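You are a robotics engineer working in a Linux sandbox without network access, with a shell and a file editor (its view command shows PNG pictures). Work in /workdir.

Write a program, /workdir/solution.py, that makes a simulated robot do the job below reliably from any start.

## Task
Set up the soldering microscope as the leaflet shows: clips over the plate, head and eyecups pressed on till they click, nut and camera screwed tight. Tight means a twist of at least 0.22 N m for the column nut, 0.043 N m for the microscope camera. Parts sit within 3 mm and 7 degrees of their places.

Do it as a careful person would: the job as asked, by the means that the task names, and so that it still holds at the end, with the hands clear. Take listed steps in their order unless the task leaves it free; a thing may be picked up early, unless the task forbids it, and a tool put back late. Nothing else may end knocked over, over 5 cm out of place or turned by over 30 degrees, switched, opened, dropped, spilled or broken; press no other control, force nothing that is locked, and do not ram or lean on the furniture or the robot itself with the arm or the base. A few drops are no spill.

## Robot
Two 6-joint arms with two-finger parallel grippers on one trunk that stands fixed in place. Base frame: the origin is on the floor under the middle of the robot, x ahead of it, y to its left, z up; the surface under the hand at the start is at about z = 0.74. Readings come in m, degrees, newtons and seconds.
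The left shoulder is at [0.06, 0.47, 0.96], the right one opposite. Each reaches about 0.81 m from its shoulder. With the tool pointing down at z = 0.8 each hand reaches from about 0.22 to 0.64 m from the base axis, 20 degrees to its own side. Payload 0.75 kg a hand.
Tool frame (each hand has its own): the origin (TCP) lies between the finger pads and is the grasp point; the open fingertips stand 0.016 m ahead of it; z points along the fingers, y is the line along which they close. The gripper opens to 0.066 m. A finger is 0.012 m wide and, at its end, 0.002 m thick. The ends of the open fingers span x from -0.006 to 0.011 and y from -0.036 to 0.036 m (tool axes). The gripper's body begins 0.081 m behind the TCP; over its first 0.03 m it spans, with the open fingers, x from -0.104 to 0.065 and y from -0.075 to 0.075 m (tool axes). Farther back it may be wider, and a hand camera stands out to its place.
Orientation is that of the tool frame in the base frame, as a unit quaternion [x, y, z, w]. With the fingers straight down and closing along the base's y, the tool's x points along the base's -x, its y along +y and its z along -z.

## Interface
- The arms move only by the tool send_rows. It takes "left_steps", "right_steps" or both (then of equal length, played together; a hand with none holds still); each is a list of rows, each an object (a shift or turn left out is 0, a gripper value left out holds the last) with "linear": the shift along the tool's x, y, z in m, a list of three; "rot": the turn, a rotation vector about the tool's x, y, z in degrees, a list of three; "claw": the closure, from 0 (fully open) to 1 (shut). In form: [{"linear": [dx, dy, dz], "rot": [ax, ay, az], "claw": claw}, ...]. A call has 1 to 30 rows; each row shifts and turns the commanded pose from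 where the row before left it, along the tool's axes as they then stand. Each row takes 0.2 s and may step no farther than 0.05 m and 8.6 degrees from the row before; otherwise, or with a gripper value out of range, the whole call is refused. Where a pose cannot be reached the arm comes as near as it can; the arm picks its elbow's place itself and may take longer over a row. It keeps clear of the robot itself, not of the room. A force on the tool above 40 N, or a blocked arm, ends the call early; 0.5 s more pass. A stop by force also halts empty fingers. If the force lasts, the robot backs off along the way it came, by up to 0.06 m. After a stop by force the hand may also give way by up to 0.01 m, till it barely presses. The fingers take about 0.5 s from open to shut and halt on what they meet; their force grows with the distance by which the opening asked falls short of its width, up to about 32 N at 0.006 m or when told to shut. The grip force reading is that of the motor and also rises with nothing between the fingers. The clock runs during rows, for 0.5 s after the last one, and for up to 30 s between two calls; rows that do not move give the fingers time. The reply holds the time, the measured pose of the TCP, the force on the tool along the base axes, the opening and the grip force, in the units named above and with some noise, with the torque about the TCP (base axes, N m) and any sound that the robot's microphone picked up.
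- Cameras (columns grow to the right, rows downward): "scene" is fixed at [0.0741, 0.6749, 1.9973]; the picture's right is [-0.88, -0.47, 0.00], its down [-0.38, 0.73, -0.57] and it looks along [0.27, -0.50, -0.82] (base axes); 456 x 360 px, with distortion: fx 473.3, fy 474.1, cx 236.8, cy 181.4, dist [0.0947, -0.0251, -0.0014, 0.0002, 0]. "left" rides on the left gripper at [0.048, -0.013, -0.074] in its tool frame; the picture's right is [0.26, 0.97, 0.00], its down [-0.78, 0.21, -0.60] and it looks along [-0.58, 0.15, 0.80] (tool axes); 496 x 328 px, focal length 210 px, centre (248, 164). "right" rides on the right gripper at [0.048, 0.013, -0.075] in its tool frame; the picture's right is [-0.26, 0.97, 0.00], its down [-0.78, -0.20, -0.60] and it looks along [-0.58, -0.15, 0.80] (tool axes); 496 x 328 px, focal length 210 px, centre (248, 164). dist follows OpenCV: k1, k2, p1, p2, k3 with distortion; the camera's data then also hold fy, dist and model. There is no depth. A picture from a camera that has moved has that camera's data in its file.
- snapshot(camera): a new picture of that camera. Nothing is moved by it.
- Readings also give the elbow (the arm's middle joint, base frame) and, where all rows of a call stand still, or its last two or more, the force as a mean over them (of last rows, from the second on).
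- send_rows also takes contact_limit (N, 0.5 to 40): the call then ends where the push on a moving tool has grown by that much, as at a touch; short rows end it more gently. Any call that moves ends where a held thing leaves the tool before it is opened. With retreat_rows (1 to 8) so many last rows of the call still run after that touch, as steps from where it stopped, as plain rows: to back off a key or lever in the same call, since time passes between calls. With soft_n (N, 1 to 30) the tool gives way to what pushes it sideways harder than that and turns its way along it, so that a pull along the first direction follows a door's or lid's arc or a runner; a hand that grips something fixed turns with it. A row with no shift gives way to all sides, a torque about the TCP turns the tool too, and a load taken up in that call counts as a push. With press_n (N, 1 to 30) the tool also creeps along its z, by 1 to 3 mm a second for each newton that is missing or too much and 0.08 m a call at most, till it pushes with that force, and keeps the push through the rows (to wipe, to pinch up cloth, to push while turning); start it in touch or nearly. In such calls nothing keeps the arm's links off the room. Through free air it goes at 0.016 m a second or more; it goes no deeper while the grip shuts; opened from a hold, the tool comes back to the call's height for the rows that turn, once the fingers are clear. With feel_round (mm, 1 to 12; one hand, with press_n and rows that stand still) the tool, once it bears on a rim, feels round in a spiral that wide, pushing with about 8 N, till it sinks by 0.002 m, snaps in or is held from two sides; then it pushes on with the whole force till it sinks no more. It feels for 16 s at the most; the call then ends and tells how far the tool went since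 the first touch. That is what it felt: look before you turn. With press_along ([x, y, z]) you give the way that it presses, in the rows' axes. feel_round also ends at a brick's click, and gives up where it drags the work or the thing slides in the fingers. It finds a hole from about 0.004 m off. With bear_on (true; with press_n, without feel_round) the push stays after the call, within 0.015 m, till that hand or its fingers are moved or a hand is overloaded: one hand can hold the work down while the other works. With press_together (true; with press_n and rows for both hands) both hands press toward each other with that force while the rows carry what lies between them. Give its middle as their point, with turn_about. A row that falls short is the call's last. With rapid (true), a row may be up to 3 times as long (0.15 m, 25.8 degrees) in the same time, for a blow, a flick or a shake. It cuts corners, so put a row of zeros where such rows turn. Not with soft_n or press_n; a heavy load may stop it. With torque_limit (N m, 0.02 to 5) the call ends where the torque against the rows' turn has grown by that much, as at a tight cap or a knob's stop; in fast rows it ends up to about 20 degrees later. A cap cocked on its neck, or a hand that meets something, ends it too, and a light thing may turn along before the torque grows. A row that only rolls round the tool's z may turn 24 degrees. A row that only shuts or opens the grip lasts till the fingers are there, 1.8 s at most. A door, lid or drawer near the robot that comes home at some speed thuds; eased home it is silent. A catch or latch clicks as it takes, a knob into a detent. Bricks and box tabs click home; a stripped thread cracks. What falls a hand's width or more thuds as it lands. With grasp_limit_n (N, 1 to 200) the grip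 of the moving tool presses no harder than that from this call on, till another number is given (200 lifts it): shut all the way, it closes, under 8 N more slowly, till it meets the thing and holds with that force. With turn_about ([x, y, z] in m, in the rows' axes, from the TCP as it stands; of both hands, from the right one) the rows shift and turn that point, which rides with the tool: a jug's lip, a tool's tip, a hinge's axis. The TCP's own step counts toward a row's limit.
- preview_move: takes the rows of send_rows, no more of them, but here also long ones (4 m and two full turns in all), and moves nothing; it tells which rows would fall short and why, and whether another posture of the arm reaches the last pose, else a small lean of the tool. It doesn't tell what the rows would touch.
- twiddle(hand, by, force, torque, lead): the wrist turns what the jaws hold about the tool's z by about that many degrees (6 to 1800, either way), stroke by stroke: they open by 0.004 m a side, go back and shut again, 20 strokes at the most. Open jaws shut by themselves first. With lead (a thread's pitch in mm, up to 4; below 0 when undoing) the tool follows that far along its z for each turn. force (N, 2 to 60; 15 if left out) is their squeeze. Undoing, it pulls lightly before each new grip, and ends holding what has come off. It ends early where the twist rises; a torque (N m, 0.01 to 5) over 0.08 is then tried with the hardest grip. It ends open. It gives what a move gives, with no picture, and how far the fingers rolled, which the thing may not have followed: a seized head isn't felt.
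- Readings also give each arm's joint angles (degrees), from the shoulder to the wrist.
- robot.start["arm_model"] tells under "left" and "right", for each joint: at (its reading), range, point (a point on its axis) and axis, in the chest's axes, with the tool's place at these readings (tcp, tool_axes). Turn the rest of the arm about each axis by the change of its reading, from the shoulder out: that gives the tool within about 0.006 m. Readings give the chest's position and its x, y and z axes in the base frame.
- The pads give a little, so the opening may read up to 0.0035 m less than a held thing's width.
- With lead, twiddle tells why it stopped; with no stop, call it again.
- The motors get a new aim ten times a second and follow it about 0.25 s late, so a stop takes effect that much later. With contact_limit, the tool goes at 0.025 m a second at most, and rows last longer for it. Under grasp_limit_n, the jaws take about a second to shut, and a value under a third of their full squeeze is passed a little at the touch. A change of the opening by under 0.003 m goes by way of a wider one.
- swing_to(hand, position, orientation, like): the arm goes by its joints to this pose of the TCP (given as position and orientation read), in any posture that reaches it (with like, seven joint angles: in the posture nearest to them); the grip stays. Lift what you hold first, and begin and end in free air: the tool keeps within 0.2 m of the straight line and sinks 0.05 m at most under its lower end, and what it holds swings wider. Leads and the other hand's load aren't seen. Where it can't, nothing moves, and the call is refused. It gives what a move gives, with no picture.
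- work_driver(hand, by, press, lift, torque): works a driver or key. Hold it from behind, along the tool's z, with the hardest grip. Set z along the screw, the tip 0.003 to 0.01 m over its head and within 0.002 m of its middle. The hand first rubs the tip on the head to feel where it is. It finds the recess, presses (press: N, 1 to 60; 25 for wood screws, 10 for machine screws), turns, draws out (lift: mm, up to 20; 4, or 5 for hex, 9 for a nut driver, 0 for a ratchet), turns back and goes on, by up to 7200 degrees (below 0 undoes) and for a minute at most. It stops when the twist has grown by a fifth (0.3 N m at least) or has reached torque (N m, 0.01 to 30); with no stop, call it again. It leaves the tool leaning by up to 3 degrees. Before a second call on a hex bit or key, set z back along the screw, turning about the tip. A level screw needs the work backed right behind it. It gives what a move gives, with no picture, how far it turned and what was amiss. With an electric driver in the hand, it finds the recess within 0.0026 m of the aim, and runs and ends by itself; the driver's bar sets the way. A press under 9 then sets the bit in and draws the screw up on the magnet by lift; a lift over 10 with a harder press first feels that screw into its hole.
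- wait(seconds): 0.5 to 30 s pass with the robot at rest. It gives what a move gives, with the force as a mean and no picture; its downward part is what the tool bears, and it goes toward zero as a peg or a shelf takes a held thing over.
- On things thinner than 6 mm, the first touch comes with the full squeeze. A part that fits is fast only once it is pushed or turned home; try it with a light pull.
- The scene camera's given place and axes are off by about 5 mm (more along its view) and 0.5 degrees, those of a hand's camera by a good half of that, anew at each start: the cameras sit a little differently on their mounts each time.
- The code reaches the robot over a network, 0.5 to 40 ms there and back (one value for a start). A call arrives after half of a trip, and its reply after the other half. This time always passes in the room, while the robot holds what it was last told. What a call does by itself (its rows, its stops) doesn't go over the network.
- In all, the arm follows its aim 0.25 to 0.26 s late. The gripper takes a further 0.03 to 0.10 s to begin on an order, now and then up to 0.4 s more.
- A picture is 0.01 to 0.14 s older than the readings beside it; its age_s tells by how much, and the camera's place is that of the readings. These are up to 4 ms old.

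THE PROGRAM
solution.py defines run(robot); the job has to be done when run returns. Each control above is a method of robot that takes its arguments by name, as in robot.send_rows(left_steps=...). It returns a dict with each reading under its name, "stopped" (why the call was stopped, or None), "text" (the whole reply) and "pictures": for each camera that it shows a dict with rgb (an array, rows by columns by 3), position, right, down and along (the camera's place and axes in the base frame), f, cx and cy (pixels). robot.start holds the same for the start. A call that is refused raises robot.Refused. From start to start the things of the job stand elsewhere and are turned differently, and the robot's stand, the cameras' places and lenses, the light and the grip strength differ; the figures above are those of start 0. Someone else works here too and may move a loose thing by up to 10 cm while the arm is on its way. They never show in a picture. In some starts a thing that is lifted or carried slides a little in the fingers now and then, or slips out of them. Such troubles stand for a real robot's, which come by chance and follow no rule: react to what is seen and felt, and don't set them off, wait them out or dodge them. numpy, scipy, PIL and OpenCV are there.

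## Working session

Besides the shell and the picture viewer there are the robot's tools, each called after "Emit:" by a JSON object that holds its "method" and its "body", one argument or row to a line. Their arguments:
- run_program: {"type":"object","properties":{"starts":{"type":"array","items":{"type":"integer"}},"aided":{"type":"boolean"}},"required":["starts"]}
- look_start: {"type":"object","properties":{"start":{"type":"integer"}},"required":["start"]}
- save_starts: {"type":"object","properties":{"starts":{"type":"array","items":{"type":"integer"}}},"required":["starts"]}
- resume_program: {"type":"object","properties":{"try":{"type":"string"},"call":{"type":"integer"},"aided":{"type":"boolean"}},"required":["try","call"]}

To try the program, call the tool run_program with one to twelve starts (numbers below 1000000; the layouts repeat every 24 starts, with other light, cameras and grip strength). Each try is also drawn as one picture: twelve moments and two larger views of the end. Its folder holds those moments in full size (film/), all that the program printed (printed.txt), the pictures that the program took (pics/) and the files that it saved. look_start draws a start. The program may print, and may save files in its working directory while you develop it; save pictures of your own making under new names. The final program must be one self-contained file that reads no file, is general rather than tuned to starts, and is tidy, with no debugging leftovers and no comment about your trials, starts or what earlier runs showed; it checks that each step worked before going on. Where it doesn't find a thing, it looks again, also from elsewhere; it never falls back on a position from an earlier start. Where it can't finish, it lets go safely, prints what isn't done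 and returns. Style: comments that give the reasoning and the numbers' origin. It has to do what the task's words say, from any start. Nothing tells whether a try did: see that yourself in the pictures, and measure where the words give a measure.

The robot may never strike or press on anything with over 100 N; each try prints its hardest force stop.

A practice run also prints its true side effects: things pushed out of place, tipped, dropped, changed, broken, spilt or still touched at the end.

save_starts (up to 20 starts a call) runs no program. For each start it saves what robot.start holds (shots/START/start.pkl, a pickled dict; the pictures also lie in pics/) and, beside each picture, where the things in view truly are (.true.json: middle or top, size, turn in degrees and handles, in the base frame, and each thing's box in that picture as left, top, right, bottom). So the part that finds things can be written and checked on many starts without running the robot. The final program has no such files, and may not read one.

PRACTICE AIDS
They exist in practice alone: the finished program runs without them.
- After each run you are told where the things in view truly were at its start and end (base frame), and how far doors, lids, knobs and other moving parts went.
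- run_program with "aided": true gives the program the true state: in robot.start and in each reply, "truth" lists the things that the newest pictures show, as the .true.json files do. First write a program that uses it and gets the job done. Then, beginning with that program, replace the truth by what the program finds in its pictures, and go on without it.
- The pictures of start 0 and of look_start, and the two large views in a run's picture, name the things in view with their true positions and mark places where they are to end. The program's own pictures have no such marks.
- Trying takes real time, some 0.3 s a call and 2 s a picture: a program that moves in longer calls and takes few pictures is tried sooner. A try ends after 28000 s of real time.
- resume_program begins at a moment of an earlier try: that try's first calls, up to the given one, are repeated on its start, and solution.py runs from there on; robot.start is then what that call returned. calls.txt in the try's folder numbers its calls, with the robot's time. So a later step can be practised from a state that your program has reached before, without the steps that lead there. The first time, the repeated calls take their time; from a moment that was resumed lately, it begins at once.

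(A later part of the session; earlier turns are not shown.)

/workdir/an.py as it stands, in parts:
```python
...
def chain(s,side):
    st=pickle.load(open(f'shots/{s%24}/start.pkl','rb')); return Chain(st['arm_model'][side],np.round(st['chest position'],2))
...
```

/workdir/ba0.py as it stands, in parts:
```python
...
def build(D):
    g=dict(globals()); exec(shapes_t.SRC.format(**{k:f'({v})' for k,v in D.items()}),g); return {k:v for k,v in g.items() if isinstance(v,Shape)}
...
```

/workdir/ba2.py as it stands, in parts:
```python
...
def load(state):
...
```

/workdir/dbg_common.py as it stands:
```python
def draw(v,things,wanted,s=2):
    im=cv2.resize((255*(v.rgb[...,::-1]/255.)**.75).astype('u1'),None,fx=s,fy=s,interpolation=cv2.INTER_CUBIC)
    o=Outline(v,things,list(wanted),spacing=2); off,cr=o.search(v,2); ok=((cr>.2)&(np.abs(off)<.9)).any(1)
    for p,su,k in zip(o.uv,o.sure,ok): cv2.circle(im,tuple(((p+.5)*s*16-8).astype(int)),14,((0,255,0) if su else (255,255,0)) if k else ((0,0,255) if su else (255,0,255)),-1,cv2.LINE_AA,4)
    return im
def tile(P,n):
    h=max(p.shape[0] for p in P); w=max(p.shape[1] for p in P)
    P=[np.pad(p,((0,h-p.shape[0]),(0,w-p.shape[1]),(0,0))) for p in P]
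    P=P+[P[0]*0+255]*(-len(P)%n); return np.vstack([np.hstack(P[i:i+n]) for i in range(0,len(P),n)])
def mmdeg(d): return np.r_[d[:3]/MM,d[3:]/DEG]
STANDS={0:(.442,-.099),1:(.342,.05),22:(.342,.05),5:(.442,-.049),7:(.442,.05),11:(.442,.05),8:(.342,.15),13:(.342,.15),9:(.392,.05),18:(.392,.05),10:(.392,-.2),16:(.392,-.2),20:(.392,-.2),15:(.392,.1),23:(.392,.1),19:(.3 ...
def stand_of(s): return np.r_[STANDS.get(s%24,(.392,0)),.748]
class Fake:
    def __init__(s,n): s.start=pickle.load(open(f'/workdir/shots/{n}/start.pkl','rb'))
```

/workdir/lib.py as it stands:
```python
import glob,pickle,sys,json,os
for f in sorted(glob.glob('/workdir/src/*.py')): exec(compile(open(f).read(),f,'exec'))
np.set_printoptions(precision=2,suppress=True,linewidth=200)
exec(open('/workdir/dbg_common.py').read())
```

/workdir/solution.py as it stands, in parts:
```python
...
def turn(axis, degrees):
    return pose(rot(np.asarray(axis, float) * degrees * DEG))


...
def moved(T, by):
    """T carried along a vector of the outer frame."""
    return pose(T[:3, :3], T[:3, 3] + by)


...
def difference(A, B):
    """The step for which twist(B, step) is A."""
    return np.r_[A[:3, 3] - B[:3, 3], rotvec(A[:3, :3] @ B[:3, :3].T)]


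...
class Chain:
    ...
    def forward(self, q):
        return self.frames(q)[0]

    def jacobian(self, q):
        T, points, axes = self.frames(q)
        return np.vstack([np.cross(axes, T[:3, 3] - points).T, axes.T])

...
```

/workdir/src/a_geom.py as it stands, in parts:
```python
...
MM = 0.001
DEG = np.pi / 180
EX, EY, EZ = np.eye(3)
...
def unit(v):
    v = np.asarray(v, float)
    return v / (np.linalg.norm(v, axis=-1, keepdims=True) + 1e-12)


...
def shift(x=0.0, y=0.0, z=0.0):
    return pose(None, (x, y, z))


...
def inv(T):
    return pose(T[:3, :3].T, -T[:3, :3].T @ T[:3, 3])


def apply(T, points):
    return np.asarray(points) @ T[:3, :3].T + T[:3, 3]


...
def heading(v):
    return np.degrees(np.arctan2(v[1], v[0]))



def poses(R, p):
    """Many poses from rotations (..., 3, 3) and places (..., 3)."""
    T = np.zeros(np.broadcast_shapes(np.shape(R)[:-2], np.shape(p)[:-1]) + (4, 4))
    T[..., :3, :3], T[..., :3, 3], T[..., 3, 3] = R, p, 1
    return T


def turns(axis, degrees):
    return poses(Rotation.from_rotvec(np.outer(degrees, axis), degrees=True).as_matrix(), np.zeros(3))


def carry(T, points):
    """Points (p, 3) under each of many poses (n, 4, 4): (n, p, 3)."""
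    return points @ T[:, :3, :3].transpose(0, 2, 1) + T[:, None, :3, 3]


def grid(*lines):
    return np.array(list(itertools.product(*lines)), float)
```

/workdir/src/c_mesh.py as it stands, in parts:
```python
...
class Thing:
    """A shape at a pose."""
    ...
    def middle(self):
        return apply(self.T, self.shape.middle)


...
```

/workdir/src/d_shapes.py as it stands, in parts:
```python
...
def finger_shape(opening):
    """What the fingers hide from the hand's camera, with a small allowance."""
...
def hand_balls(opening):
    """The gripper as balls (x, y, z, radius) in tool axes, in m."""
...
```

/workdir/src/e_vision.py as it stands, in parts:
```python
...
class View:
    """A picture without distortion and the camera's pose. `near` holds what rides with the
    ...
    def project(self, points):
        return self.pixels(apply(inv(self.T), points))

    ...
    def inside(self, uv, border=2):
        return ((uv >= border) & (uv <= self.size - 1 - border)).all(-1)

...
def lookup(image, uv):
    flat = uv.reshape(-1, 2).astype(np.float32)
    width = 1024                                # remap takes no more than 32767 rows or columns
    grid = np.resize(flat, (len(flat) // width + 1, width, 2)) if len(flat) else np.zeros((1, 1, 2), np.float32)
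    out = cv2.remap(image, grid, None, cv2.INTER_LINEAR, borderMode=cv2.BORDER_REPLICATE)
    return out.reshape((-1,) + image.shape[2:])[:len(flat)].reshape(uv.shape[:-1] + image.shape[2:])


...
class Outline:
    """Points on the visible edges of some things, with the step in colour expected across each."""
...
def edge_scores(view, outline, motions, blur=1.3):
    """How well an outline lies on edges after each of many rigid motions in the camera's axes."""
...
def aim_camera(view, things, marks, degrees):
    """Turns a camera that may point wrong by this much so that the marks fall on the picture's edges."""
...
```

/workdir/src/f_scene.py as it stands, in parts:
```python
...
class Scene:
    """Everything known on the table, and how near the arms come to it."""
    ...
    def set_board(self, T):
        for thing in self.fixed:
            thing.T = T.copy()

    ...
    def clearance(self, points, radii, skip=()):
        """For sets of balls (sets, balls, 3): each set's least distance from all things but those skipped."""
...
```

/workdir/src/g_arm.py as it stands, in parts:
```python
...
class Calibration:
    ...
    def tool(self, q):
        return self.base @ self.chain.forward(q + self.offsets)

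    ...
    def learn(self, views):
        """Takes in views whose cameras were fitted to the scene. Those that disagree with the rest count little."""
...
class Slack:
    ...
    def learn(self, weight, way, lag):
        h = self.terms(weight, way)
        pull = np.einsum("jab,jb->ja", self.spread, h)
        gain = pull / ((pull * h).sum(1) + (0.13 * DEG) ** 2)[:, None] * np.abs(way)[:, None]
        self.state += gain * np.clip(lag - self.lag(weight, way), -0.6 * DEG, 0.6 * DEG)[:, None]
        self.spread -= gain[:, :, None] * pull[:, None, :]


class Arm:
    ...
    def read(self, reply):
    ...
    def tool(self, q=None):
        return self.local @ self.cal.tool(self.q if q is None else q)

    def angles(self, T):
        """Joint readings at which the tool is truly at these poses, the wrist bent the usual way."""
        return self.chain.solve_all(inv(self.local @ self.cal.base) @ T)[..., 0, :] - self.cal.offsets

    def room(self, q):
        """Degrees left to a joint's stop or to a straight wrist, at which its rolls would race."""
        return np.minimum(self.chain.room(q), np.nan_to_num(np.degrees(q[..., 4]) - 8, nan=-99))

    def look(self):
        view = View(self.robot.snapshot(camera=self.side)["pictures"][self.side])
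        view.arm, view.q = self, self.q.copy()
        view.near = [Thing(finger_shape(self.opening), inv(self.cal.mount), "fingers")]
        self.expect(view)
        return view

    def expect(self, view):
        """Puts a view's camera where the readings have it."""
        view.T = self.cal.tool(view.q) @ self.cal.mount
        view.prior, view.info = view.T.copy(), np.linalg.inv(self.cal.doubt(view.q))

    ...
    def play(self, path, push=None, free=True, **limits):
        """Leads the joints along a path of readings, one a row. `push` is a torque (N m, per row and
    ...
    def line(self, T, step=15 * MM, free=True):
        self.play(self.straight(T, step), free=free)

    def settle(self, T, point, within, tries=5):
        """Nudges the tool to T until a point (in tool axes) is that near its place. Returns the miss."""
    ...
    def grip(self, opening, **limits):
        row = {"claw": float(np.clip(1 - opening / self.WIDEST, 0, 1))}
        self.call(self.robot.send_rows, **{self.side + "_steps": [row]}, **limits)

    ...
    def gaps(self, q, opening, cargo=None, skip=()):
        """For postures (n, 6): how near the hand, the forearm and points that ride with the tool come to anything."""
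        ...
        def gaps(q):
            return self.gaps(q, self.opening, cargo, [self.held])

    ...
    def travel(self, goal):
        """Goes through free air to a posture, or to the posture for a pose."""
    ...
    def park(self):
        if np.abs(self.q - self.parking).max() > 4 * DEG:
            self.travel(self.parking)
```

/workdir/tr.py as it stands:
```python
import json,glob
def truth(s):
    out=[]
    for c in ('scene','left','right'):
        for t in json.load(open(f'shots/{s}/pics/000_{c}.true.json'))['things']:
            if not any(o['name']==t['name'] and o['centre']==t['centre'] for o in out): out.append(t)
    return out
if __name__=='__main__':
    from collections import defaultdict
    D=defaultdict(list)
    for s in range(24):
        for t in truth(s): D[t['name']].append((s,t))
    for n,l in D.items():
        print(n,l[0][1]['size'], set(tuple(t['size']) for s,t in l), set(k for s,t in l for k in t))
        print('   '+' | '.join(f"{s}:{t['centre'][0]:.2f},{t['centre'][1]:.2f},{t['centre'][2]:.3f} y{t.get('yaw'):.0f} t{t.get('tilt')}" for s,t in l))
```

View /workdir/v/a.png

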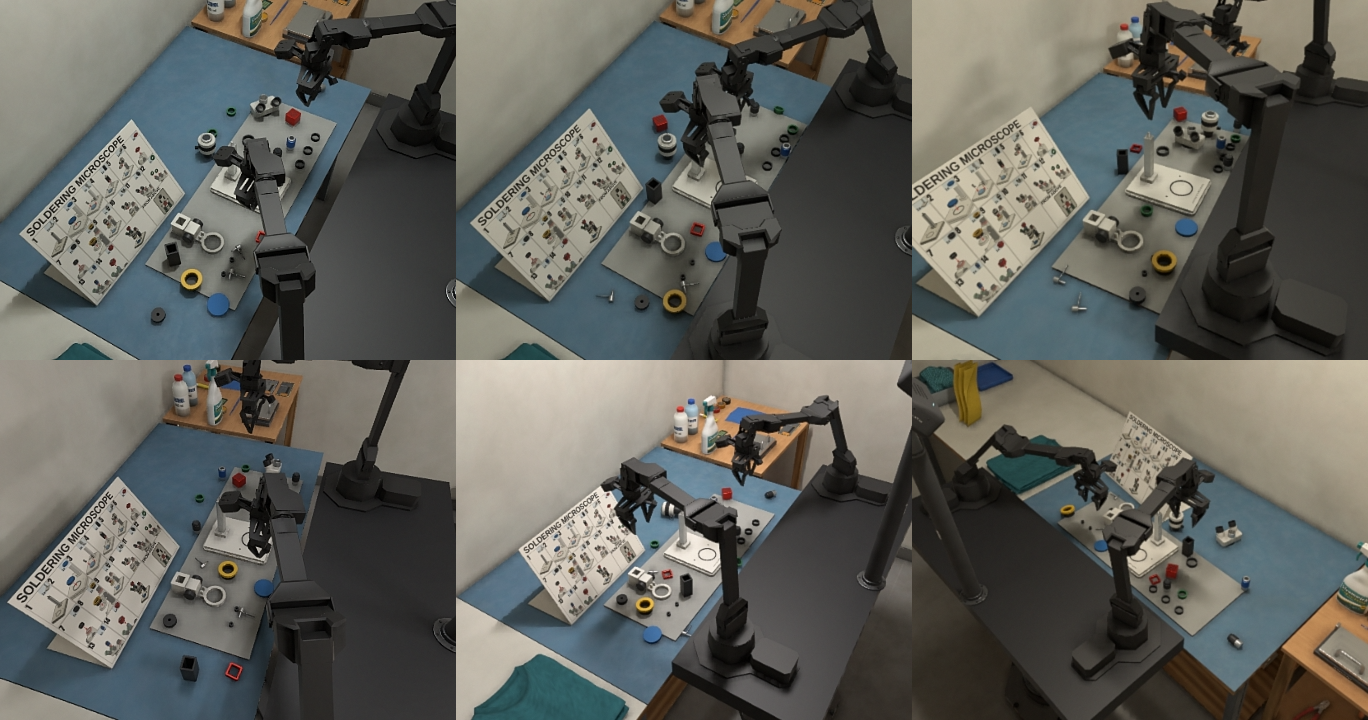

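```bash
cd /workdir; cat > src/h_survey.py <<'E'


# ---------------------------------------------------------------- a first look round

TABLE_Z, BOARD_THICKNESS = 0.74, 8 * MM
REACHED = (0.19, 0.75), (-0.76, 0.76)           # the part of the table that the hands can work on


def sweep(view, things, movers, xs, ys, yaws):
    """Slides things that share a pose over the table to where their edges fit a picture best."""
    T = movers[0].T
    for blur in (2.5, 1.2):
        outline = Outline(view, things, movers, spacing=3, most=40)
        tried = grid(xs, ys, yaws)
        places = poses(turns(EZ, tried[:, 2])[:, :3, :3] @ T[:3, :3], T[:3, 3] + tried * [1, 1, 0])
        scores = edge_scores(view, outline, inv(view.T) @ places @ inv(T) @ view.T, blur)
        T = places[scores.argmax()]
        for thing in movers:
            thing.T = T.copy()
        xs, ys, yaws = (np.linspace(-1.5, 1.5, 13) * (line[1] - line[0]) for line in (xs, ys, yaws))
    return scores.max()


def find_board(view, scene):
    """The board with the stand, and the leaflet, in the scene camera's picture."""
    scene.set_board(shift(0.42, 0, TABLE_Z + BOARD_THICKNESS))
    things = [scene.trunk] + scene.fixed
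    score = sweep(view, things, scene.marks, np.arange(-.16, .17, .012), np.arange(-.36, .37, .012), np.arange(-30, 31, 2.5))
    scene.set_board(scene.board.T)
    leaflet = Thing(LEAFLET, scene.board.T @ at(180, 300, -8), "leaflet")
    leaflet_score = sweep(view, things + [leaflet], [leaflet], np.arange(-.15, .16, .012), np.arange(-.24, .25, .012),
                          np.arange(-30, 31, 3))
    scene.leaflet = leaflet if leaflet_score > 0.2 else None
    return score, leaflet_score


def in_sight(arm, q, points):
    """Which points the hand's camera would show in these postures, with their offsets from it."""
    cameras = arm.cal.tool(q) @ arm.cal.mount
    offsets = points - cameras[:, None, :3, 3]
    local = offsets @ cameras[:, :3, :3]
    u, v = (local[..., k] / np.maximum(local[..., 2], 1e-4) for k in (0, 1))
    # The open fingers leave free the picture's top and a strip down its middle.
    free = (v < -0.28) | (np.abs(u) < 0.24)
    return free & (np.abs(u) < 1.1) & (np.abs(v) < 0.72) & (local[..., 2] > 0.04), offsets


def outlooks(arm, centres, distances, rng):
    """Free postures from which the hand's camera looks at these points from various sides."""
    count = len(centres)
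    outward = np.degrees(np.arctan2(*(centres - arm.chain.shoulder)[:, 1::-1].T))
    T = (turns(EZ, outward + rng.uniform(-70, 70, count)) @ turns(EY, 180 - rng.uniform(-15, 40, count))
         @ turns(EZ, rng.uniform(-100, 100, count)))
    ray = arm.cal.mount[:3, :3] @ unit([0, -0.45, 1])
    T[:, :3, 3] = centres - np.einsum("nij,nj->ni", T[:, :3, :3], arm.cal.mount[:3, 3] + np.outer(distances, ray))
    q = arm.angles(T)
    q = q[(arm.room(q) > 8) & (np.abs(q[:, 3]) < 80 * DEG) & (np.abs(q[:, 5]) < 130 * DEG)]
    return q[arm.gaps(q, Arm.WIDEST) > 25 * MM]


def plan_survey(arms, scene, count, rng):
    """Postures that between them see each place on the table from near by and from several sides."""
    cells = grid(np.arange(REACHED[0][0] + .02, REACHED[0][1], .05), np.arange(*REACHED[1], .05), [TABLE_Z + 0.02])
    cells = cells[(scene.clearance(cells[:, None] + 0.08 * EZ, 0.04, [scene.stand]) > 0)
                  & (np.min([np.linalg.norm(cells - arm.chain.shoulder, axis=1) for arm in arms], 0) < 0.74)]
    options, gains = [], []
    for arm in arms:
        q = outlooks(arm, cells[rng.integers(len(cells), size=900)], rng.uniform(0.24, 0.33, 900), rng)
        # No part is known yet: the hand stays above the tallest (90 mm) by more than the readings' error.
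        balls = hand_balls(Arm.WIDEST)
        q = q[(carry(arm.cal.tool(q), balls[:, :3])[..., 2] - balls[:, 3]).min(1) > TABLE_Z + 0.145][:150]
        seen, offsets = in_sight(arm, q, cells)
        far, ray = np.linalg.norm(offsets, axis=2), unit(offsets)
        gains.append((np.eye(3) - ray[..., None] * ray[..., None, :]) * (seen * (0.3 / far) ** 3)[..., None, None])
        options += [(arm, posture) for posture in q]
    gains, known, chosen = np.concatenate(gains), np.tile(0.3 * np.eye(3), (len(cells), 1, 1)), []
    for _ in range(count):
        best = np.trace(np.linalg.inv(known + gains), axis1=2, axis2=3).sum(1).argmin()
        known, gains[best] = known + gains[best], 0
        chosen.append(options[best])
    return chosen


def in_turn(postures, start):
    """Orders postures so that each is near the one before."""
    left, ordered = list(postures), []
    while left:
        start = left.pop(int(np.argmin([np.abs(q - start).max() for q in left])))
        ordered.append(start)
    return ordered


def orient(view, scene):
    """Fits a hand camera's pose to the board and the stand, and teaches its arm. Returns whether that worked."""
    view.arm.expect(view)
    doubt = 2.5 * np.degrees(np.sqrt(np.diag(np.linalg.inv(view.info))[3:].max()))
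    if doubt > 1.5:
        aim_camera(view, scene.things, scene.marks, min(np.ceil(doubt) + 1, 8))
    view.info = np.linalg.inv(np.linalg.inv(view.info) + 25 * UNMODELLED)
    found = fit([view], scene.things, {}, scene.marks, (8, 5, 3, 2) if doubt > 1.5 else (5, 3, 2))
    share, count = np.array(list(found.values())).T
    good = count.sum() > 60 and share @ count > 0.45 * count.sum()
    view.found = (share @ count / max(count.sum(), 1), count.sum())
    if good:
        view.arm.cal.learn([view])
    return good


def survey(arms, scene, rng, count=22):
    """Pictures of the whole table from the hands' cameras, which are calibrated on the way."""
    planned, views = plan_survey(arms, scene, count, rng), []
    for arm in arms:
        # The stand has the most edges, so the first looks go to it, from sides as different as may be.
        q = outlooks(arm, np.tile(apply(scene.stand.T, [-0.03, 0, 0.02]), (600, 1)), rng.uniform(0.27, 0.33, 600), rng)
        first = [q[np.abs(q[:, 5]).argmin()], q[q[:, 5].argmin()], q[q[:, 5].argmax()]]
        for posture in first + in_turn([q for owner, q in planned if owner is arm], first[-1]):
            arm.travel(posture)
            views.append(arm.look())
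            orient(views[-1], scene)
        arm.park()
    for view in views:
        orient(view, scene)
    for view in views:
        view.arm.expect(view)
    return views
E
cat > t14.py <<'E'
exec(open('lib.py').read())
ims=[]
for s in range(24):
    r=Fake(s); sc=Scene(np.round(r.start['chest position'],2)); v=View(r.start['pictures']['scene']); t=time.time()
    res=find_board(v,sc)
    print(s,np.array(res),(sc.board.T[:3,3]-stand_of(s))/MM,round(heading(sc.board.T[:,0]),1),None if sc.leaflet is None else ((sc.leaflet.T[:3,3]-sc.board.T[:3,3])/MM,round(heading(sc.leaflet.T[:,0]))),round(time.time()-t,1))
    ims.append(draw(v,sc.things,sc.marks+[sc.leaflet]*(sc.leaflet is not None),1))
cv2.imwrite('v/a.png',tile(ims[:12],4))
arms=[Arm(r,s,sc) for s in ('left','right')]; t=time.time()
for a,q in plan_survey(arms,sc,22,np.random.default_rng(0)): print(a.side,np.degrees(q).round(),a.tool(q)[:3,3])
print(time.time()-t)
E
python t14.py
```

```text
0 [0.65 0.93] [-11.   3.   0.] 0.0 (array([180., 327.,  -8.]), -3) 2.8
1 [0.51 0.91] [14. -8.  0.] 0.0 (array([192., 324.,  -8.]), -2) 3.0
2 [0.66 0.75] [  0. -12.   0.] 0.0 (array([189., 318.,  -8.]), 8) 2.8
3 [0.46 0.92] [ 9. -3.  0.] 0.0 (array([201., 312.,  -8.]), 8) 2.7
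4 [0.54 0.87] [-9. 24.  0.] 0.0 (array([201., 300.,  -8.]), 5) 2.4
5 [0.51 0.91] [-59.  43.   0.] -0.6 (array([171.26, 289.02,  -8.  ]), -1) 2.7
6 [0.53 0.91] [3. 9. 0.] 0.0 (array([204., 342.,  -8.]), -6) 2.8
7 [0.69 0.92] [-14.  -5.   0.] -0.6 (array([207.26, 310.02,  -8.  ]), -5) 2.8
8 [0.58 0.93] [-4. -6.  0.] -0.6 (array([204.26, 340.02,  -8.  ]), -3) 2.8
9 [0.72 0.66] [-3. 13.  0.] 0.6 (array([212.72, 301.95,  -8.  ]), -1) 3.0
10 [0.47 0.95] [ 0. -4.  0.] 0.0 (array([186., 294.,  -8.]), 1) 3.2
11 [0.76 0.9 ] [-2. -2.  0.] 0.0 (array([204., 330.,  -8.]), -7) 3.0
12 [0.58 0.5 ] [-3. -9.  0.] 0.0 (array([177., 315.,  -8.]), 4) 3.2
13 [0.46 0.86] [14.  0.  0.] 0.0 (array([186., 303.,  -8.]), 3) 2.7
14 [0.66 0.91] [ 6. -3.  0.] 0.0 (array([210., 300.,  -8.]), 5) 2.9
15 [0.54 0.81] [-24.  -1.   0.] -0.6 (array([189.26, 280.02,  -8.  ]), 0) 2.9
16 [0.59 0.58] [-3. -1.  0.] 0.0 (array([171., 336.,  -8.]), -1) 2.8
17 [0.46 0.84] [9. 6. 0.] 0.6 (array([188.72, 331.95,  -8.  ]), 2) 2.7
18 [0.46 0.63] [  9. -11.   0.] 0.0 (array([216., 264.,  -8.]), 4) 3.1
19 [0.73 0.87] [6. 4. 0.] 0.0 (array([201., 315.,  -8.]), -7) 2.9
20 [0.62 0.48] [-9. 11.  0.] 0.0 (array([186., 324.,  -8.]), 9) 2.7
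21 [0.5  0.96] [-12.   0.   0.] 0.0 (array([189., 327.,  -8.]), -2) 3.1
22 [0.54 0.93] [ 8. -2.  0.] 0.0 (array([201., 306.,  -8.]), -5) 3.0
23 [0.47 0.92] [-9.  8.  0.] 0.0 (array([201., 333.,  -8.]), 1) 2.5
right [  -9.  -18.  138.   14.   42. -124.] [ 0.35 -0.49  0.93]
left [-58. -21. 134.  22.  48.  32.] [0.26 0.25 0.97]
left [-56. -18. 137.  25.  88. -56.] [0.21 0.4  0.95]
right [ -11.   45.   32.   -2.  108. -120.] [ 0.58 -0.58  1.  ]
left [ 27.  14. 106. -37.  75. 119.] [0.43 0.53 0.93]
right [ 97.  -1. 120. -31.  77.  75.] [ 0.12 -0.18  0.95]
right [ -67.  -23.  132.   18.   60. -101.] [ 0.21 -0.69  0.98]
right [ 69.  10. 100. -12.  54. -16.] [ 0.25 -0.06  0.95]
left [ 54. -11. 120. -15.  63.  94.] [0.28 0.7  0.98]
right [ 26. -20. 130.  -3.  58.  91.] [ 0.31 -0.36  0.97]
left [-47.  40.  52. -14.  75.  92.] [0.42 0.01 0.95]
left [-17.   9.  94.   3.  68.  76.] [0.47 0.35 0.98]
right [ 22.  33.  72. -14.  57. 125.] [ 0.6  -0.3   0.91]
left [-14.  13.  92.  -0.  83. -60.] [0.43 0.37 0.96]
right [ 88.   7. 116. -33.  36.  79.] [ 0.14 -0.04  0.92]
right [-36.  36.  63.   7.  90. 123.] [ 0.47 -0.74  0.92]
left [ 13.  47.  40.   2. 100.  91.] [0.58 0.59 0.94]
right [ 34.  11. 109. -32.  53.  90.] [ 0.44 -0.31  0.91]
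right [ 40.  35.  68.  30.  73. -98.] [ 0.41 -0.06  0.93]
left [ 22.  -2. 109.   5.  72. -99.] [0.37 0.61 0.98]
left [-40.   5. 116.  -8.  20. 101.] [0.41 0.16 0.94]
right [ -36.   14.  101.   31.   46. -127.] [ 0.49 -0.69  0.94]
1.1846880912780762
```

View /workdir/v/a.png

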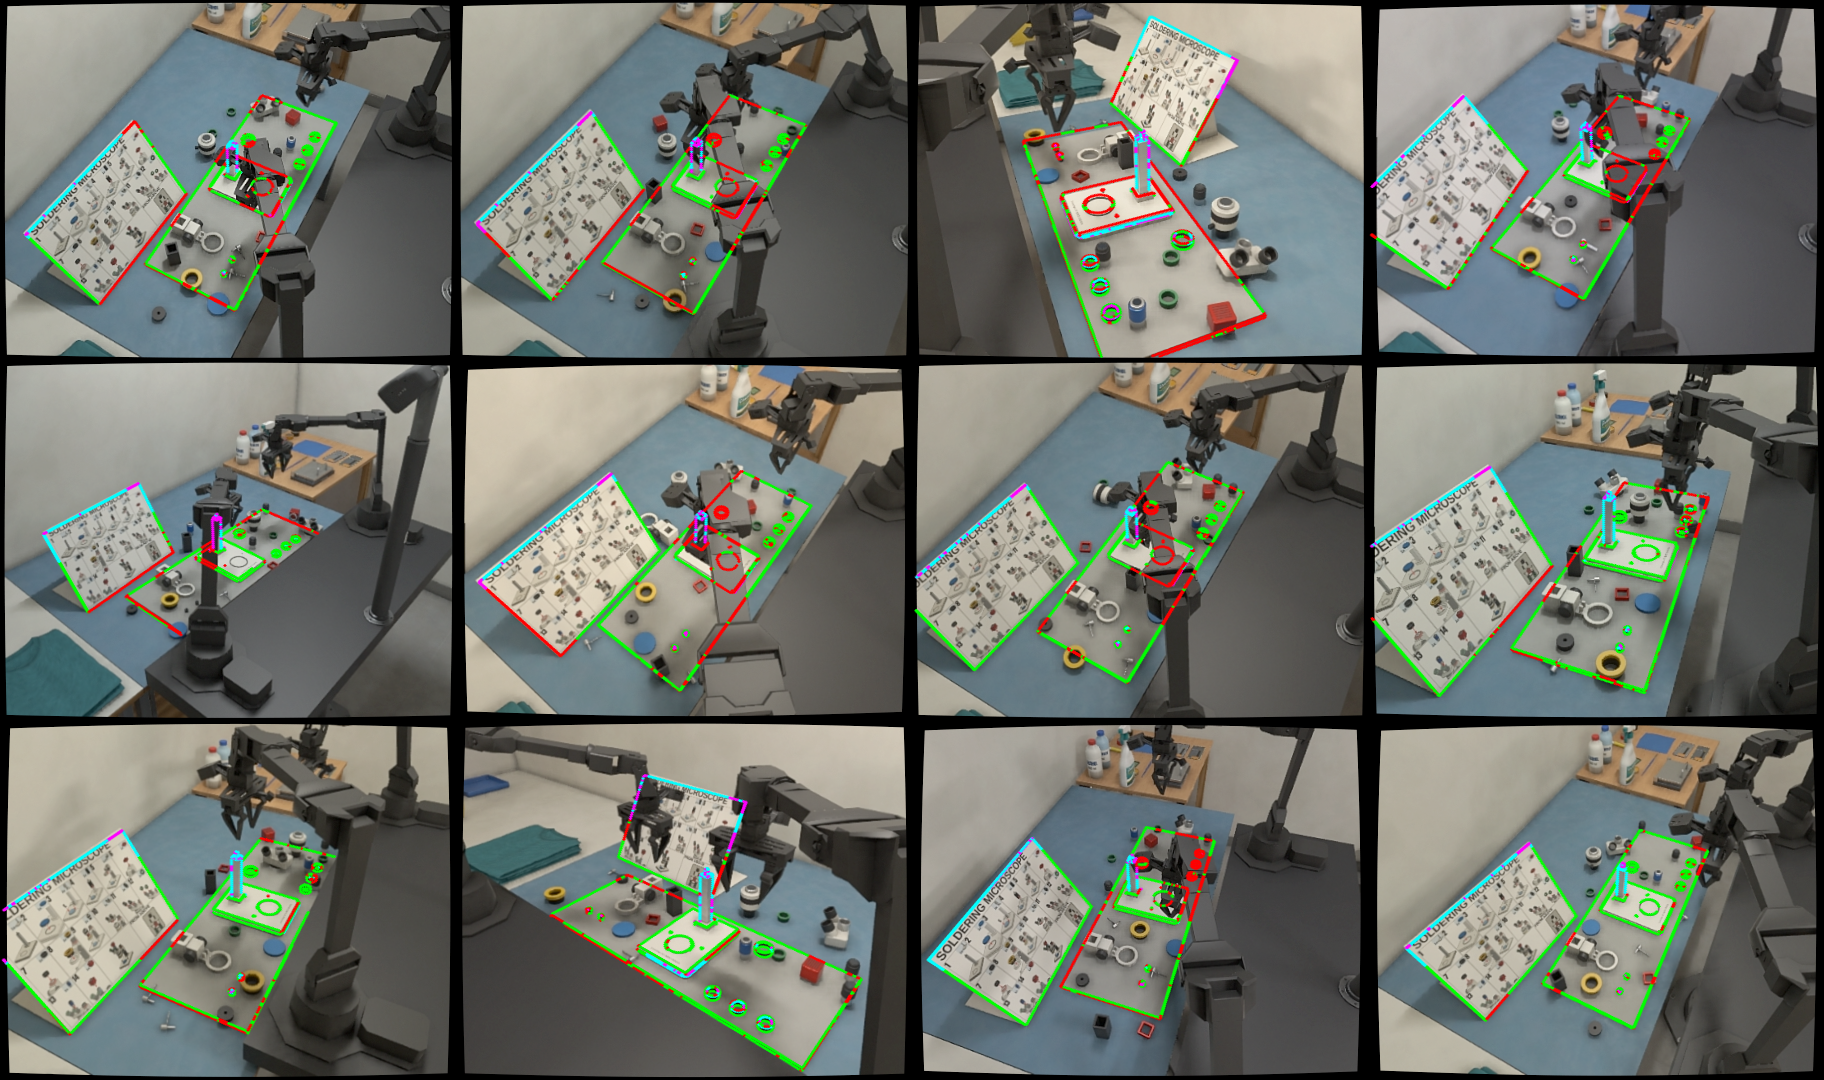

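```bash
cd /workdir; sed -i 's/,5:(.442,-.049)//' dbg_common.py
cat > build.sh <<'E'
#!/bin/bash
# build.sh [extra files]: solution = src + extras
cat src/*.py > solution.py
for f in "$@"; do echo >> solution.py; cat $f >> solution.py; done
python -m py_compile solution.py && wc -l solution.py
E
chmod +x build.sh
cat > x1.py <<'E'
import pickle,sys,os,traceback
np.set_printoptions(precision=2,suppress=True,linewidth=200)
def dump_views(views,scene,arms,v0,robot,truth):
    pickle.dump(dict(views=[dict(rgb=v.rgb,f=v.f,centre=v.centre,side=v.arm.side,q=v.q,T=v.T) for v in views],board=scene.board.T,leaflet=scene.leaflet.T,
        cal={a.side:a.cal.values for a in arms},start=robot.start,scene=dict(rgb=v0.rgb,f=v0.f,centre=v0.centre,T=v0.T),truth=truth),open('survey.pkl','wb'))
def run(robot):
    t0=time.time(); rng=np.random.default_rng(0)
    scene=Scene(np.round(robot.start['chest position'],2))
    v=View(robot.start['pictures']['scene']); print(find_board(v,scene))
    arms=[Arm(robot,s,scene) for s in ('left','right')]
    for a in arms: a.park()
    o=robot.snapshot(camera='scene'); v=View(o['pictures']['scene']); print(find_board(v,scene),scene.board.T[:3,3])
    views=survey(arms,scene,rng)
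    print('time',time.time()-t0,arms[0].reply['t'],arms[1].reply['t'])
    for a in arms:
        print(a.side,mmdeg(a.cal.values[:6]),a.cal.offsets/DEG,mmdeg(a.cal.values[12:]),'sd',np.sqrt(np.diag(a.cal.spread))[12:15]/MM)
        print((a.slack.state/DEG).T)
    print([(round(v.found[0],2),int(v.found[1])) for v in views])
    dump_views(views,scene,arms,v,robot,o.get('truth'))
    if not TEST: return
    a=arms[0]; S=scene.stand.T; P=np.array([.003,0,.03])
    for k in range(8):
        T=S@at(-60+rng.uniform(-30,30),40+rng.uniform(-30,30),110)@turn(EZ,rng.uniform(-70,0))@turn(EY,180-rng.uniform(0,25))
        a.travel(T); m=[np.linalg.norm(apply(a.tool(),P)-apply(T,P))/MM]
        for i in range(4):
            m.append(a.settle(T,P,.4*MM,1)/MM)
        T=moved(T,-.005*EZ); a.line(T,2*MM); d=(apply(a.tool(),P)-apply(T,P))/MM
        T=moved(T,-.025*EZ); a.line(T,5*MM); print('settle',np.array(m),d,(apply(a.tool(),P)-apply(T,P))/MM)
    for w in (.05,.04,.03,.01,0): a.grip(w); print('grip',w,a.opening,a.reply['left_finger_force'],a.reply['t'])
    T=S@at(-60,50,60)@turn(EZ,-40)@turn(EY,170); a.travel(T); a.settle(T,P,.5*MM)
    tip=np.array([.003,0,.0162])
    for k in range(14):
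        T=moved(T,-.002*EZ); a.line(T,2*MM,free=False); z=apply(inv(S),apply(a.tool(),tip))/MM; print('down',apply(inv(S),apply(T,tip))[2]/MM,z)
        if z[2]>apply(inv(S),apply(T,tip))[2]/MM+2.5: break
    q0=a.q.copy()
    for F in (0,5,10,20,30,10,0):
        tau=a.chain.jacobian(q0,apply(a.chain.forward(q0),tip))[:3].T@(-F*EZ)
        a.play([q0]*2,push=tau,free=False); a.read(robot.wait(seconds=.5)); w=a.look(); T0=w.T.copy(); w.info=np.linalg.inv(100*UNMODELLED); fit([w],scene.things,{},scene.marks)
        print('push',F,apply(inv(S),apply(a.tool(),tip))/MM,(a.q-q0)/DEG,a.reply['left_mean force'],mmdeg(difference(w.T,T0)))
    a.line(moved(T,.05*EZ)); a.grip(.066); a.park()
TEST=True
E
./build.sh dbg_common.py x1.py
```

```text
1226 solution.py
```

Emit:
{"method": "run_program", "body": {
  "starts": [0],
  "aided": true
}}

```text
start 0: the program crashed; ended at 114 s after 63 calls; force stops 0; side effects: none; picture: runs/011_start0/film.png
truly, at the start (base frame, m): stage plate middle [0.343, 0.288, 0.751], turned -151.0 degrees; stage clip middle [0.363, 0.128, 0.753], turned -27.0 degrees; stage clip middle [0.338, 0.194, 0.753], turned 12.0 degrees; long spacer middle [0.519, 0.232, 0.785], turned 133.0 degrees; focus arm middle [0.494, 0.136, 0.773], turned -90.0 degrees; red collar middle [0.325, 0.052, 0.754], turned -173.0 degrees; ring light middle [0.438, 0.267, 0.762], turned -145.0 degrees; zoom body middle [0.636, -0.149, 0.785], turned -61.0 degrees; eyepiece middle [0.414, -0.236, 0.773], turned -5.0 degrees; eyepiece middle [0.417, -0.599, 0.755], turned -38.0 degrees; camera adapter middle [0.394, -0.298, 0.776], turned -173.0 degrees; column nut middle [0.471, 0.387, 0.748], turned 69.0 degrees; microscope head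 middle [0.54, -0.407, 0.784], turned -126.0 degrees; eyecup middle [0.659, -0.234, 0.748], turned 129.0 degrees; eyecup middle [0.649, -0.354, 0.748], turned -164.0 degrees; microscope camera middle [0.437, -0.412, 0.769], turned 76.0 degrees
truly, at the end (base frame, m): stage plate middle [0.343, 0.288, 0.751], turned -151.0 degrees; stage clip middle [0.363, 0.128, 0.753], turned -27.0 degrees; stage clip middle [0.338, 0.194, 0.753], turned 12.0 degrees; long spacer middle [0.519, 0.232, 0.785], turned 133.0 degrees; focus arm middle [0.494, 0.136, 0.773], turned -90.0 degrees; red collar middle [0.325, 0.052, 0.754], turned -173.0 degrees; ring light middle [0.438, 0.267, 0.762], turned -145.0 degrees; zoom body middle [0.636, -0.149, 0.785], turned -61.0 degrees; eyepiece middle [0.414, -0.236, 0.773], turned -5.0 degrees; eyepiece middle [0.417, -0.599, 0.755], turned -38.0 degrees; camera adapter middle [0.394, -0.298, 0.776], turned -173.0 degrees; column nut middle [0.471, 0.387, 0.748], turned 69.0 degrees; microscope head middle [0.54, -0.407, 0.784], turned -126.0 degrees; eyecup middle [0.659, -0.234, 0.748], turned 129.0 degrees; eyecup middle [0.649, -0.354, 0.748], turned -164.0 degrees; microscope camera middle [0.437, -0.412, 0.769], turned 76.0 degrees
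(np.float64(0.6520263336728713), np.float64(0.9285269241345113))
(np.float64(0.809176413902547), np.float64(0.9289508054067922)) [ 0.43 -0.1   0.75]
time 135.33542156219482 63.8 114.3
left [-11.24   4.23   0.59  -0.12  -0.05   0.09] [ 0.54  0.04  0.15 -1.94 -0.33  2.66] [ 5.15  1.07 -8.53 -0.09  0.15  0.04] sd [0.26 0.39 0.62]
[[ 0.    0.16  0.16  0.01  0.01 -0.  ]
 [ 0.23  0.64  0.32  0.2   0.21  0.29]
 [-0.06 -0.28 -0.06  0.07 -0.08  0.  ]]
right [-14.75   5.28  -0.49  -0.18  -0.44   0.12] [ 0.73  0.52 -0.28 -2.61 -0.85 -0.02] [-1.19 -2.57  5.08  0.12  0.03  0.02] sd [0.27 0.37 0.73]
[[ 0.    0.16  0.16  0.01  0.   -0.  ]
 [ 0.12  0.56  0.13  0.3   0.14  0.37]
 [-0.13  0.04 -0.21  0.    0.2  -0.07]]
[(np.float64(0.86), 920), (np.float64(0.81), 867), (np.float64(0.91), 812), (np.float64(0.91), 1013), (np.float64(0.86), 484), (np.float64(0.87), 375), (np.float64(0.81), 246), (np.float64(0.68), 135), (np.float64(0.95), 75), (np.float64(0.8), 732), (np.float64(0.86), 758), (np.float64(0.0), 0), (np.float64(0.65), 137), (np.float64(0.76), 234), (np.float64(0.88), 786), (np.float64(0.86), 895), (np.float64(0.89), 796), (np.float64(0.89), 908), (np.float64(0.86), 893), (np.float64(0.75), 420), (np.float64(0.78), 127), (np.float64(0.91), 278), (np.float64(0.97), 86), (np.float64(0.88), 625), (np.float64(0.86), 977), (np.float64(0.89), 798), (np.float64(0.84), 134), (np.float64(0.85), 127)]
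Traceback (most recent call last):
  File "solution.py", line 1209, in run
    a.travel(T); m=[np.linalg.norm(apply(a.tool(),P)-apply(T,P))/MM]
    ~~~~~~~~^^^
  File "solution.py", line 1033, in travel
    raise Trouble(f"the {self.side} arm does not reach that far")
<run_path>.Trouble: the left arm does not reach that far
```

```bash
cd /workdir; cat > loadsv.py <<'E'
def load_survey(path):
    D=pickle.load(open(path,'rb'))
    class R: start=D['start']
    sc=Scene(np.round(R.start['chest position'],2)); sc.set_board(D['board']); sc.leaflet=Thing(LEAFLET,D['leaflet'],'leaflet')
    arms={s:Arm(R,s,sc) for s in ('left','right')}; views=[]
    def mk(e):
        v=View.__new__(View); v.f,v.centre,v.rgb,v.T=e['f'],e['centre'],e['rgb'],e['T']; v.size=np.array(v.rgb.shape[1::-1]); v.near=[]; v.info=None; v.prior=v.T.copy(); return v
    for s in arms: arms[s].cal.set(D['cal'][s])
    for e in D['views']:
        v=mk(e); v.arm=a=arms[e['side']]; v.q=e['q']; v.near=[Thing(finger_shape(.066),inv(a.cal.mount),'fingers')]; views.append(v)
    return sc,list(arms.values()),views,mk(D['scene']),D
E
cat > t14.py <<'E'
exec(open('lib.py').read()); exec(open('loadsv.py').read())
sc,arms,views,sv,D=load_survey('runs/011_start0/survey.pkl')
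for a in arms: print(mmdeg(difference(a.cal.mount,np.load(f'v/M_{a.side}.npy'))))
cv2.imwrite('v/a.png',tile([draw(v,sc.things,sc.marks+[sc.leaflet],1) for v in views[2:18]],4))
print(len(D['truth']), D['truth'][0] if isinstance(D['truth'],list) else D['truth'])
E
python t14.py; sed -i "s/a=arms\[0\]; S=/a=arms[1]; S=/; s/at(-60+rng.uniform(-30,30),40+/at(-60+rng.uniform(-30,30),-20+/; s/rng.uniform(-70,0))@/rng.uniform(10,80))@/; s/at(-60,50,60)@turn(EZ,-40)/at(-60,-55,60)@turn(EZ,40)/; s/a.reply\['left_/a.reply['right_/g" x1.py; ./build.sh dbg_common.py x1.py
```

```text
[-0.04 -0.12 -0.84 -0.06 -0.05 -0.02]
[ 0.18  0.02 -0.09 -0.03  0.03  0.02]
16 {'name': 'stage plate', 'centre': [0.343, 0.288, 0.751], 'size': [0.06, 0.06, 0.01], 'yaw': -151.0, 'tilt': 13, 'foot_top_z': [0.737, 0.766]}
1226 solution.py
```

View /workdir/v/a.png

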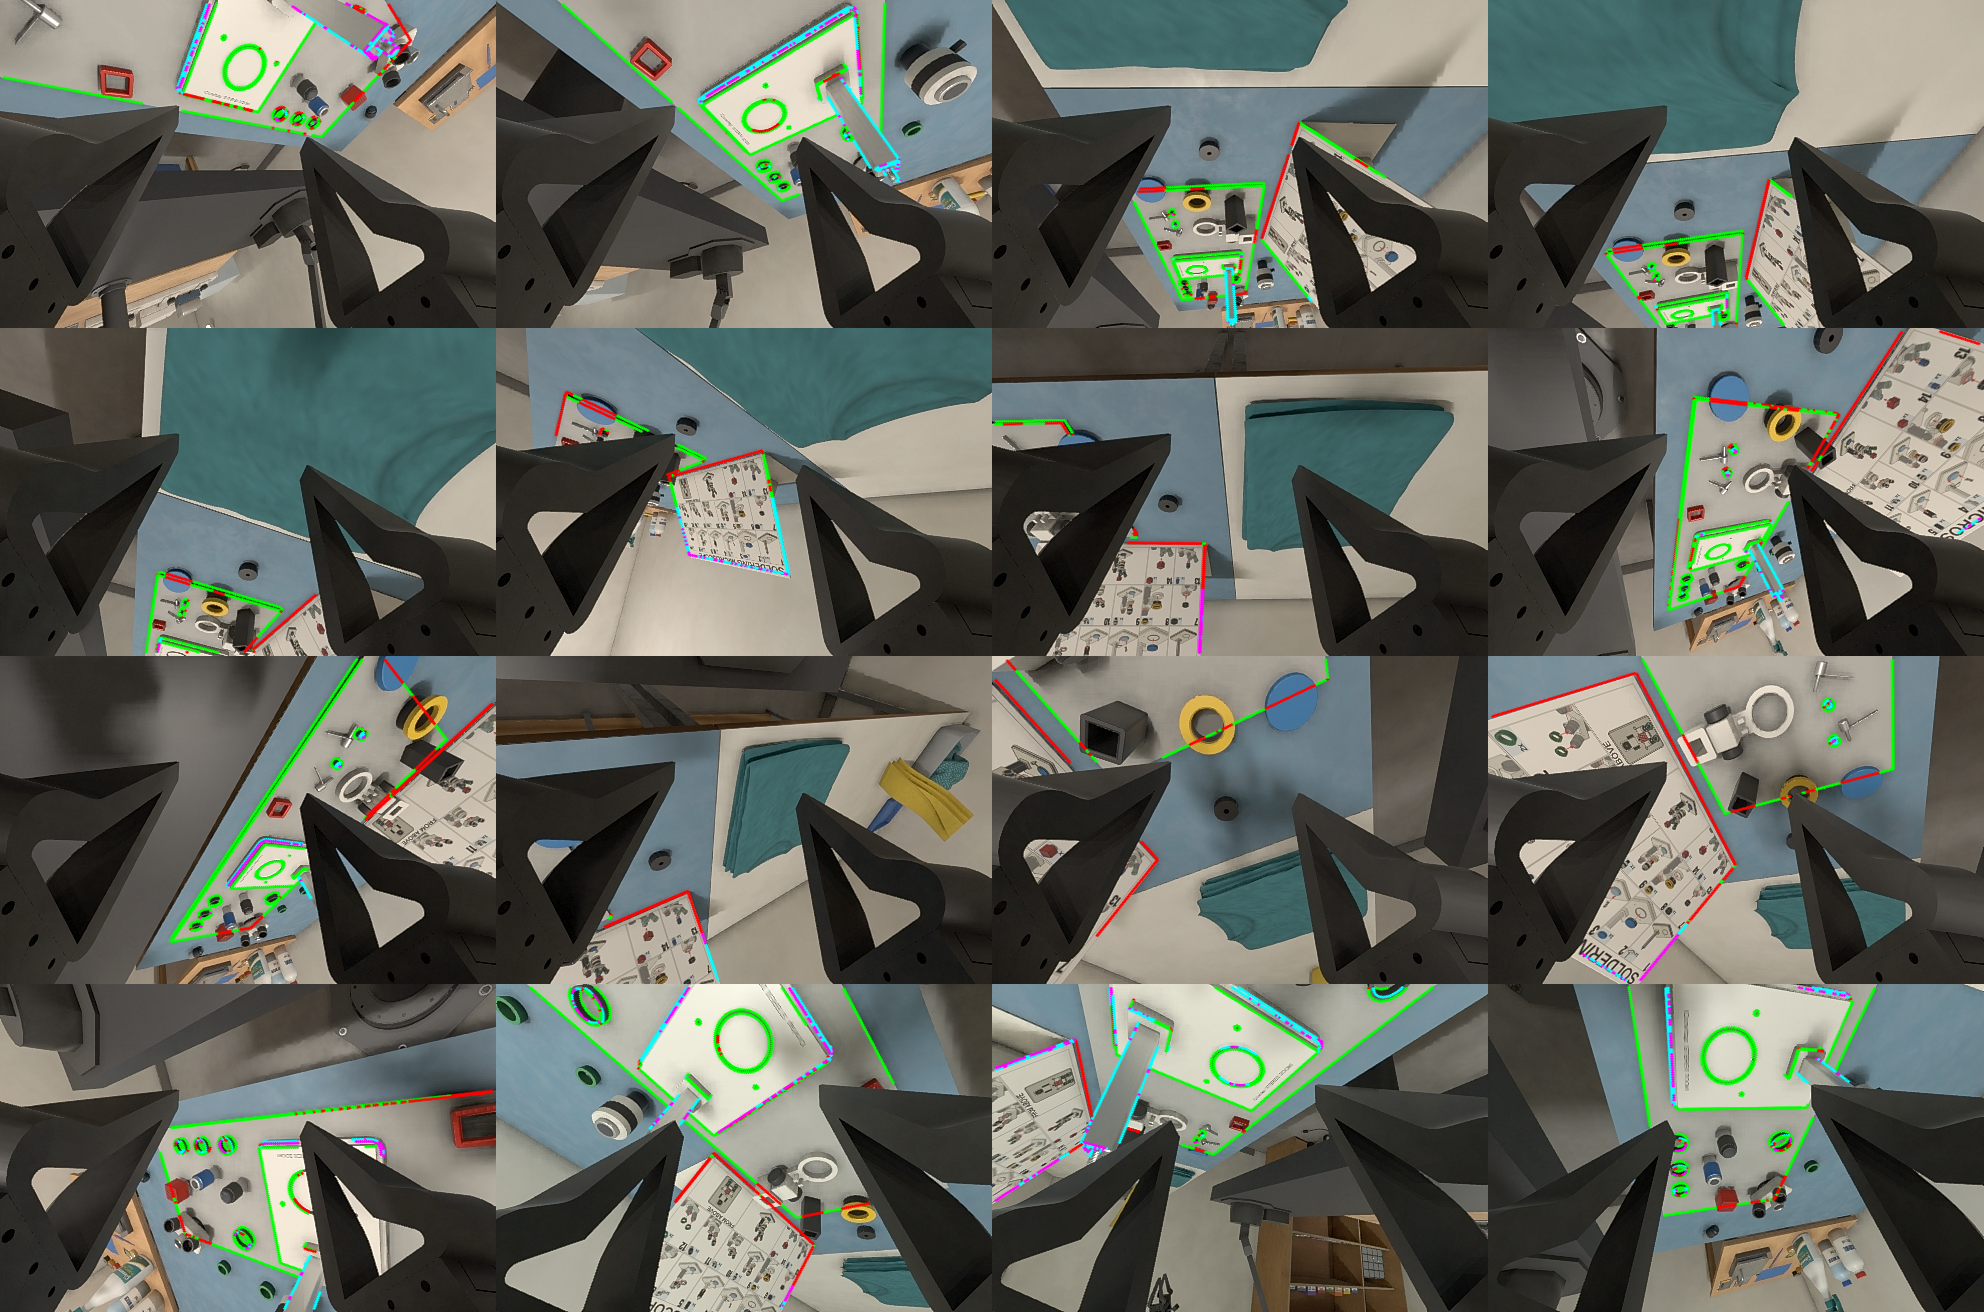

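```bash
cd /workdir; cat > t14.py <<'E'
exec(open('lib.py').read()); exec(open('loadsv.py').read())
from tr import truth
sc,arms,views,sv,D=load_survey('runs/011_start0/survey.pkl')
xs=np.arange(-.35,.6,.002); ys=np.arange(-.8,.8,.002)
P=np.stack(np.meshgrid(xs,ys,indexing='ij'),-1); P=np.dstack([P,np.full(P.shape[:2],-.008)]); W=apply(sc.board.T,P)
acc=[]
for v in views:
    uv=v.project(W); loc=apply(inv(v.T),W); u,w=loc[...,0]/loc[...,2],loc[...,1]/loc[...,2]
    ok=v.inside(uv)&(loc[...,2]>0.05)&((w<-.28)|(abs(u)<.24)); im=lookup(v.rgb,uv).astype('f'); im[~ok]=np.nan; acc.append(im)
im=np.nan_to_num(np.nanmedian(acc,0)).astype('u1')[...,::-1].copy()
for x in np.arange(-.3,.6,.1): cv2.line(im,(0,int((x+.35)/.002)),(20,int((x+.35)/.002)),(0,0,255)); cv2.putText(im,'%.1f'%x,(22,int((x+.35)/.002)+4),0,.4,(0,0,255))
for y in np.arange(-.7,.8,.1): cv2.line(im,(int((y+.8)/.002),0),(int((y+.8)/.002),20),(0,0,255)); cv2.putText(im,'%.1f'%y,(int((y+.8)/.002)-10,32),0,.4,(0,0,255))
A=np.array([np.array(t['centre'])-stand_of(s) for s in range(24) for t in truth(s)]); print(A.min(0),A.max(0))
for p in A: cv2.circle(im,(int((p[1]+.8)/.002),int((p[0]+.35)/.002)),1,(0,255,255),-1)
cv2.imwrite('v/a.png',cv2.resize(im,None,fx=1.7,fy=1.7))
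E
python t14.py 2>/dev/null
```

```text
[-0.16 -0.5  -0.  ] [0.29 0.49 0.09]
```

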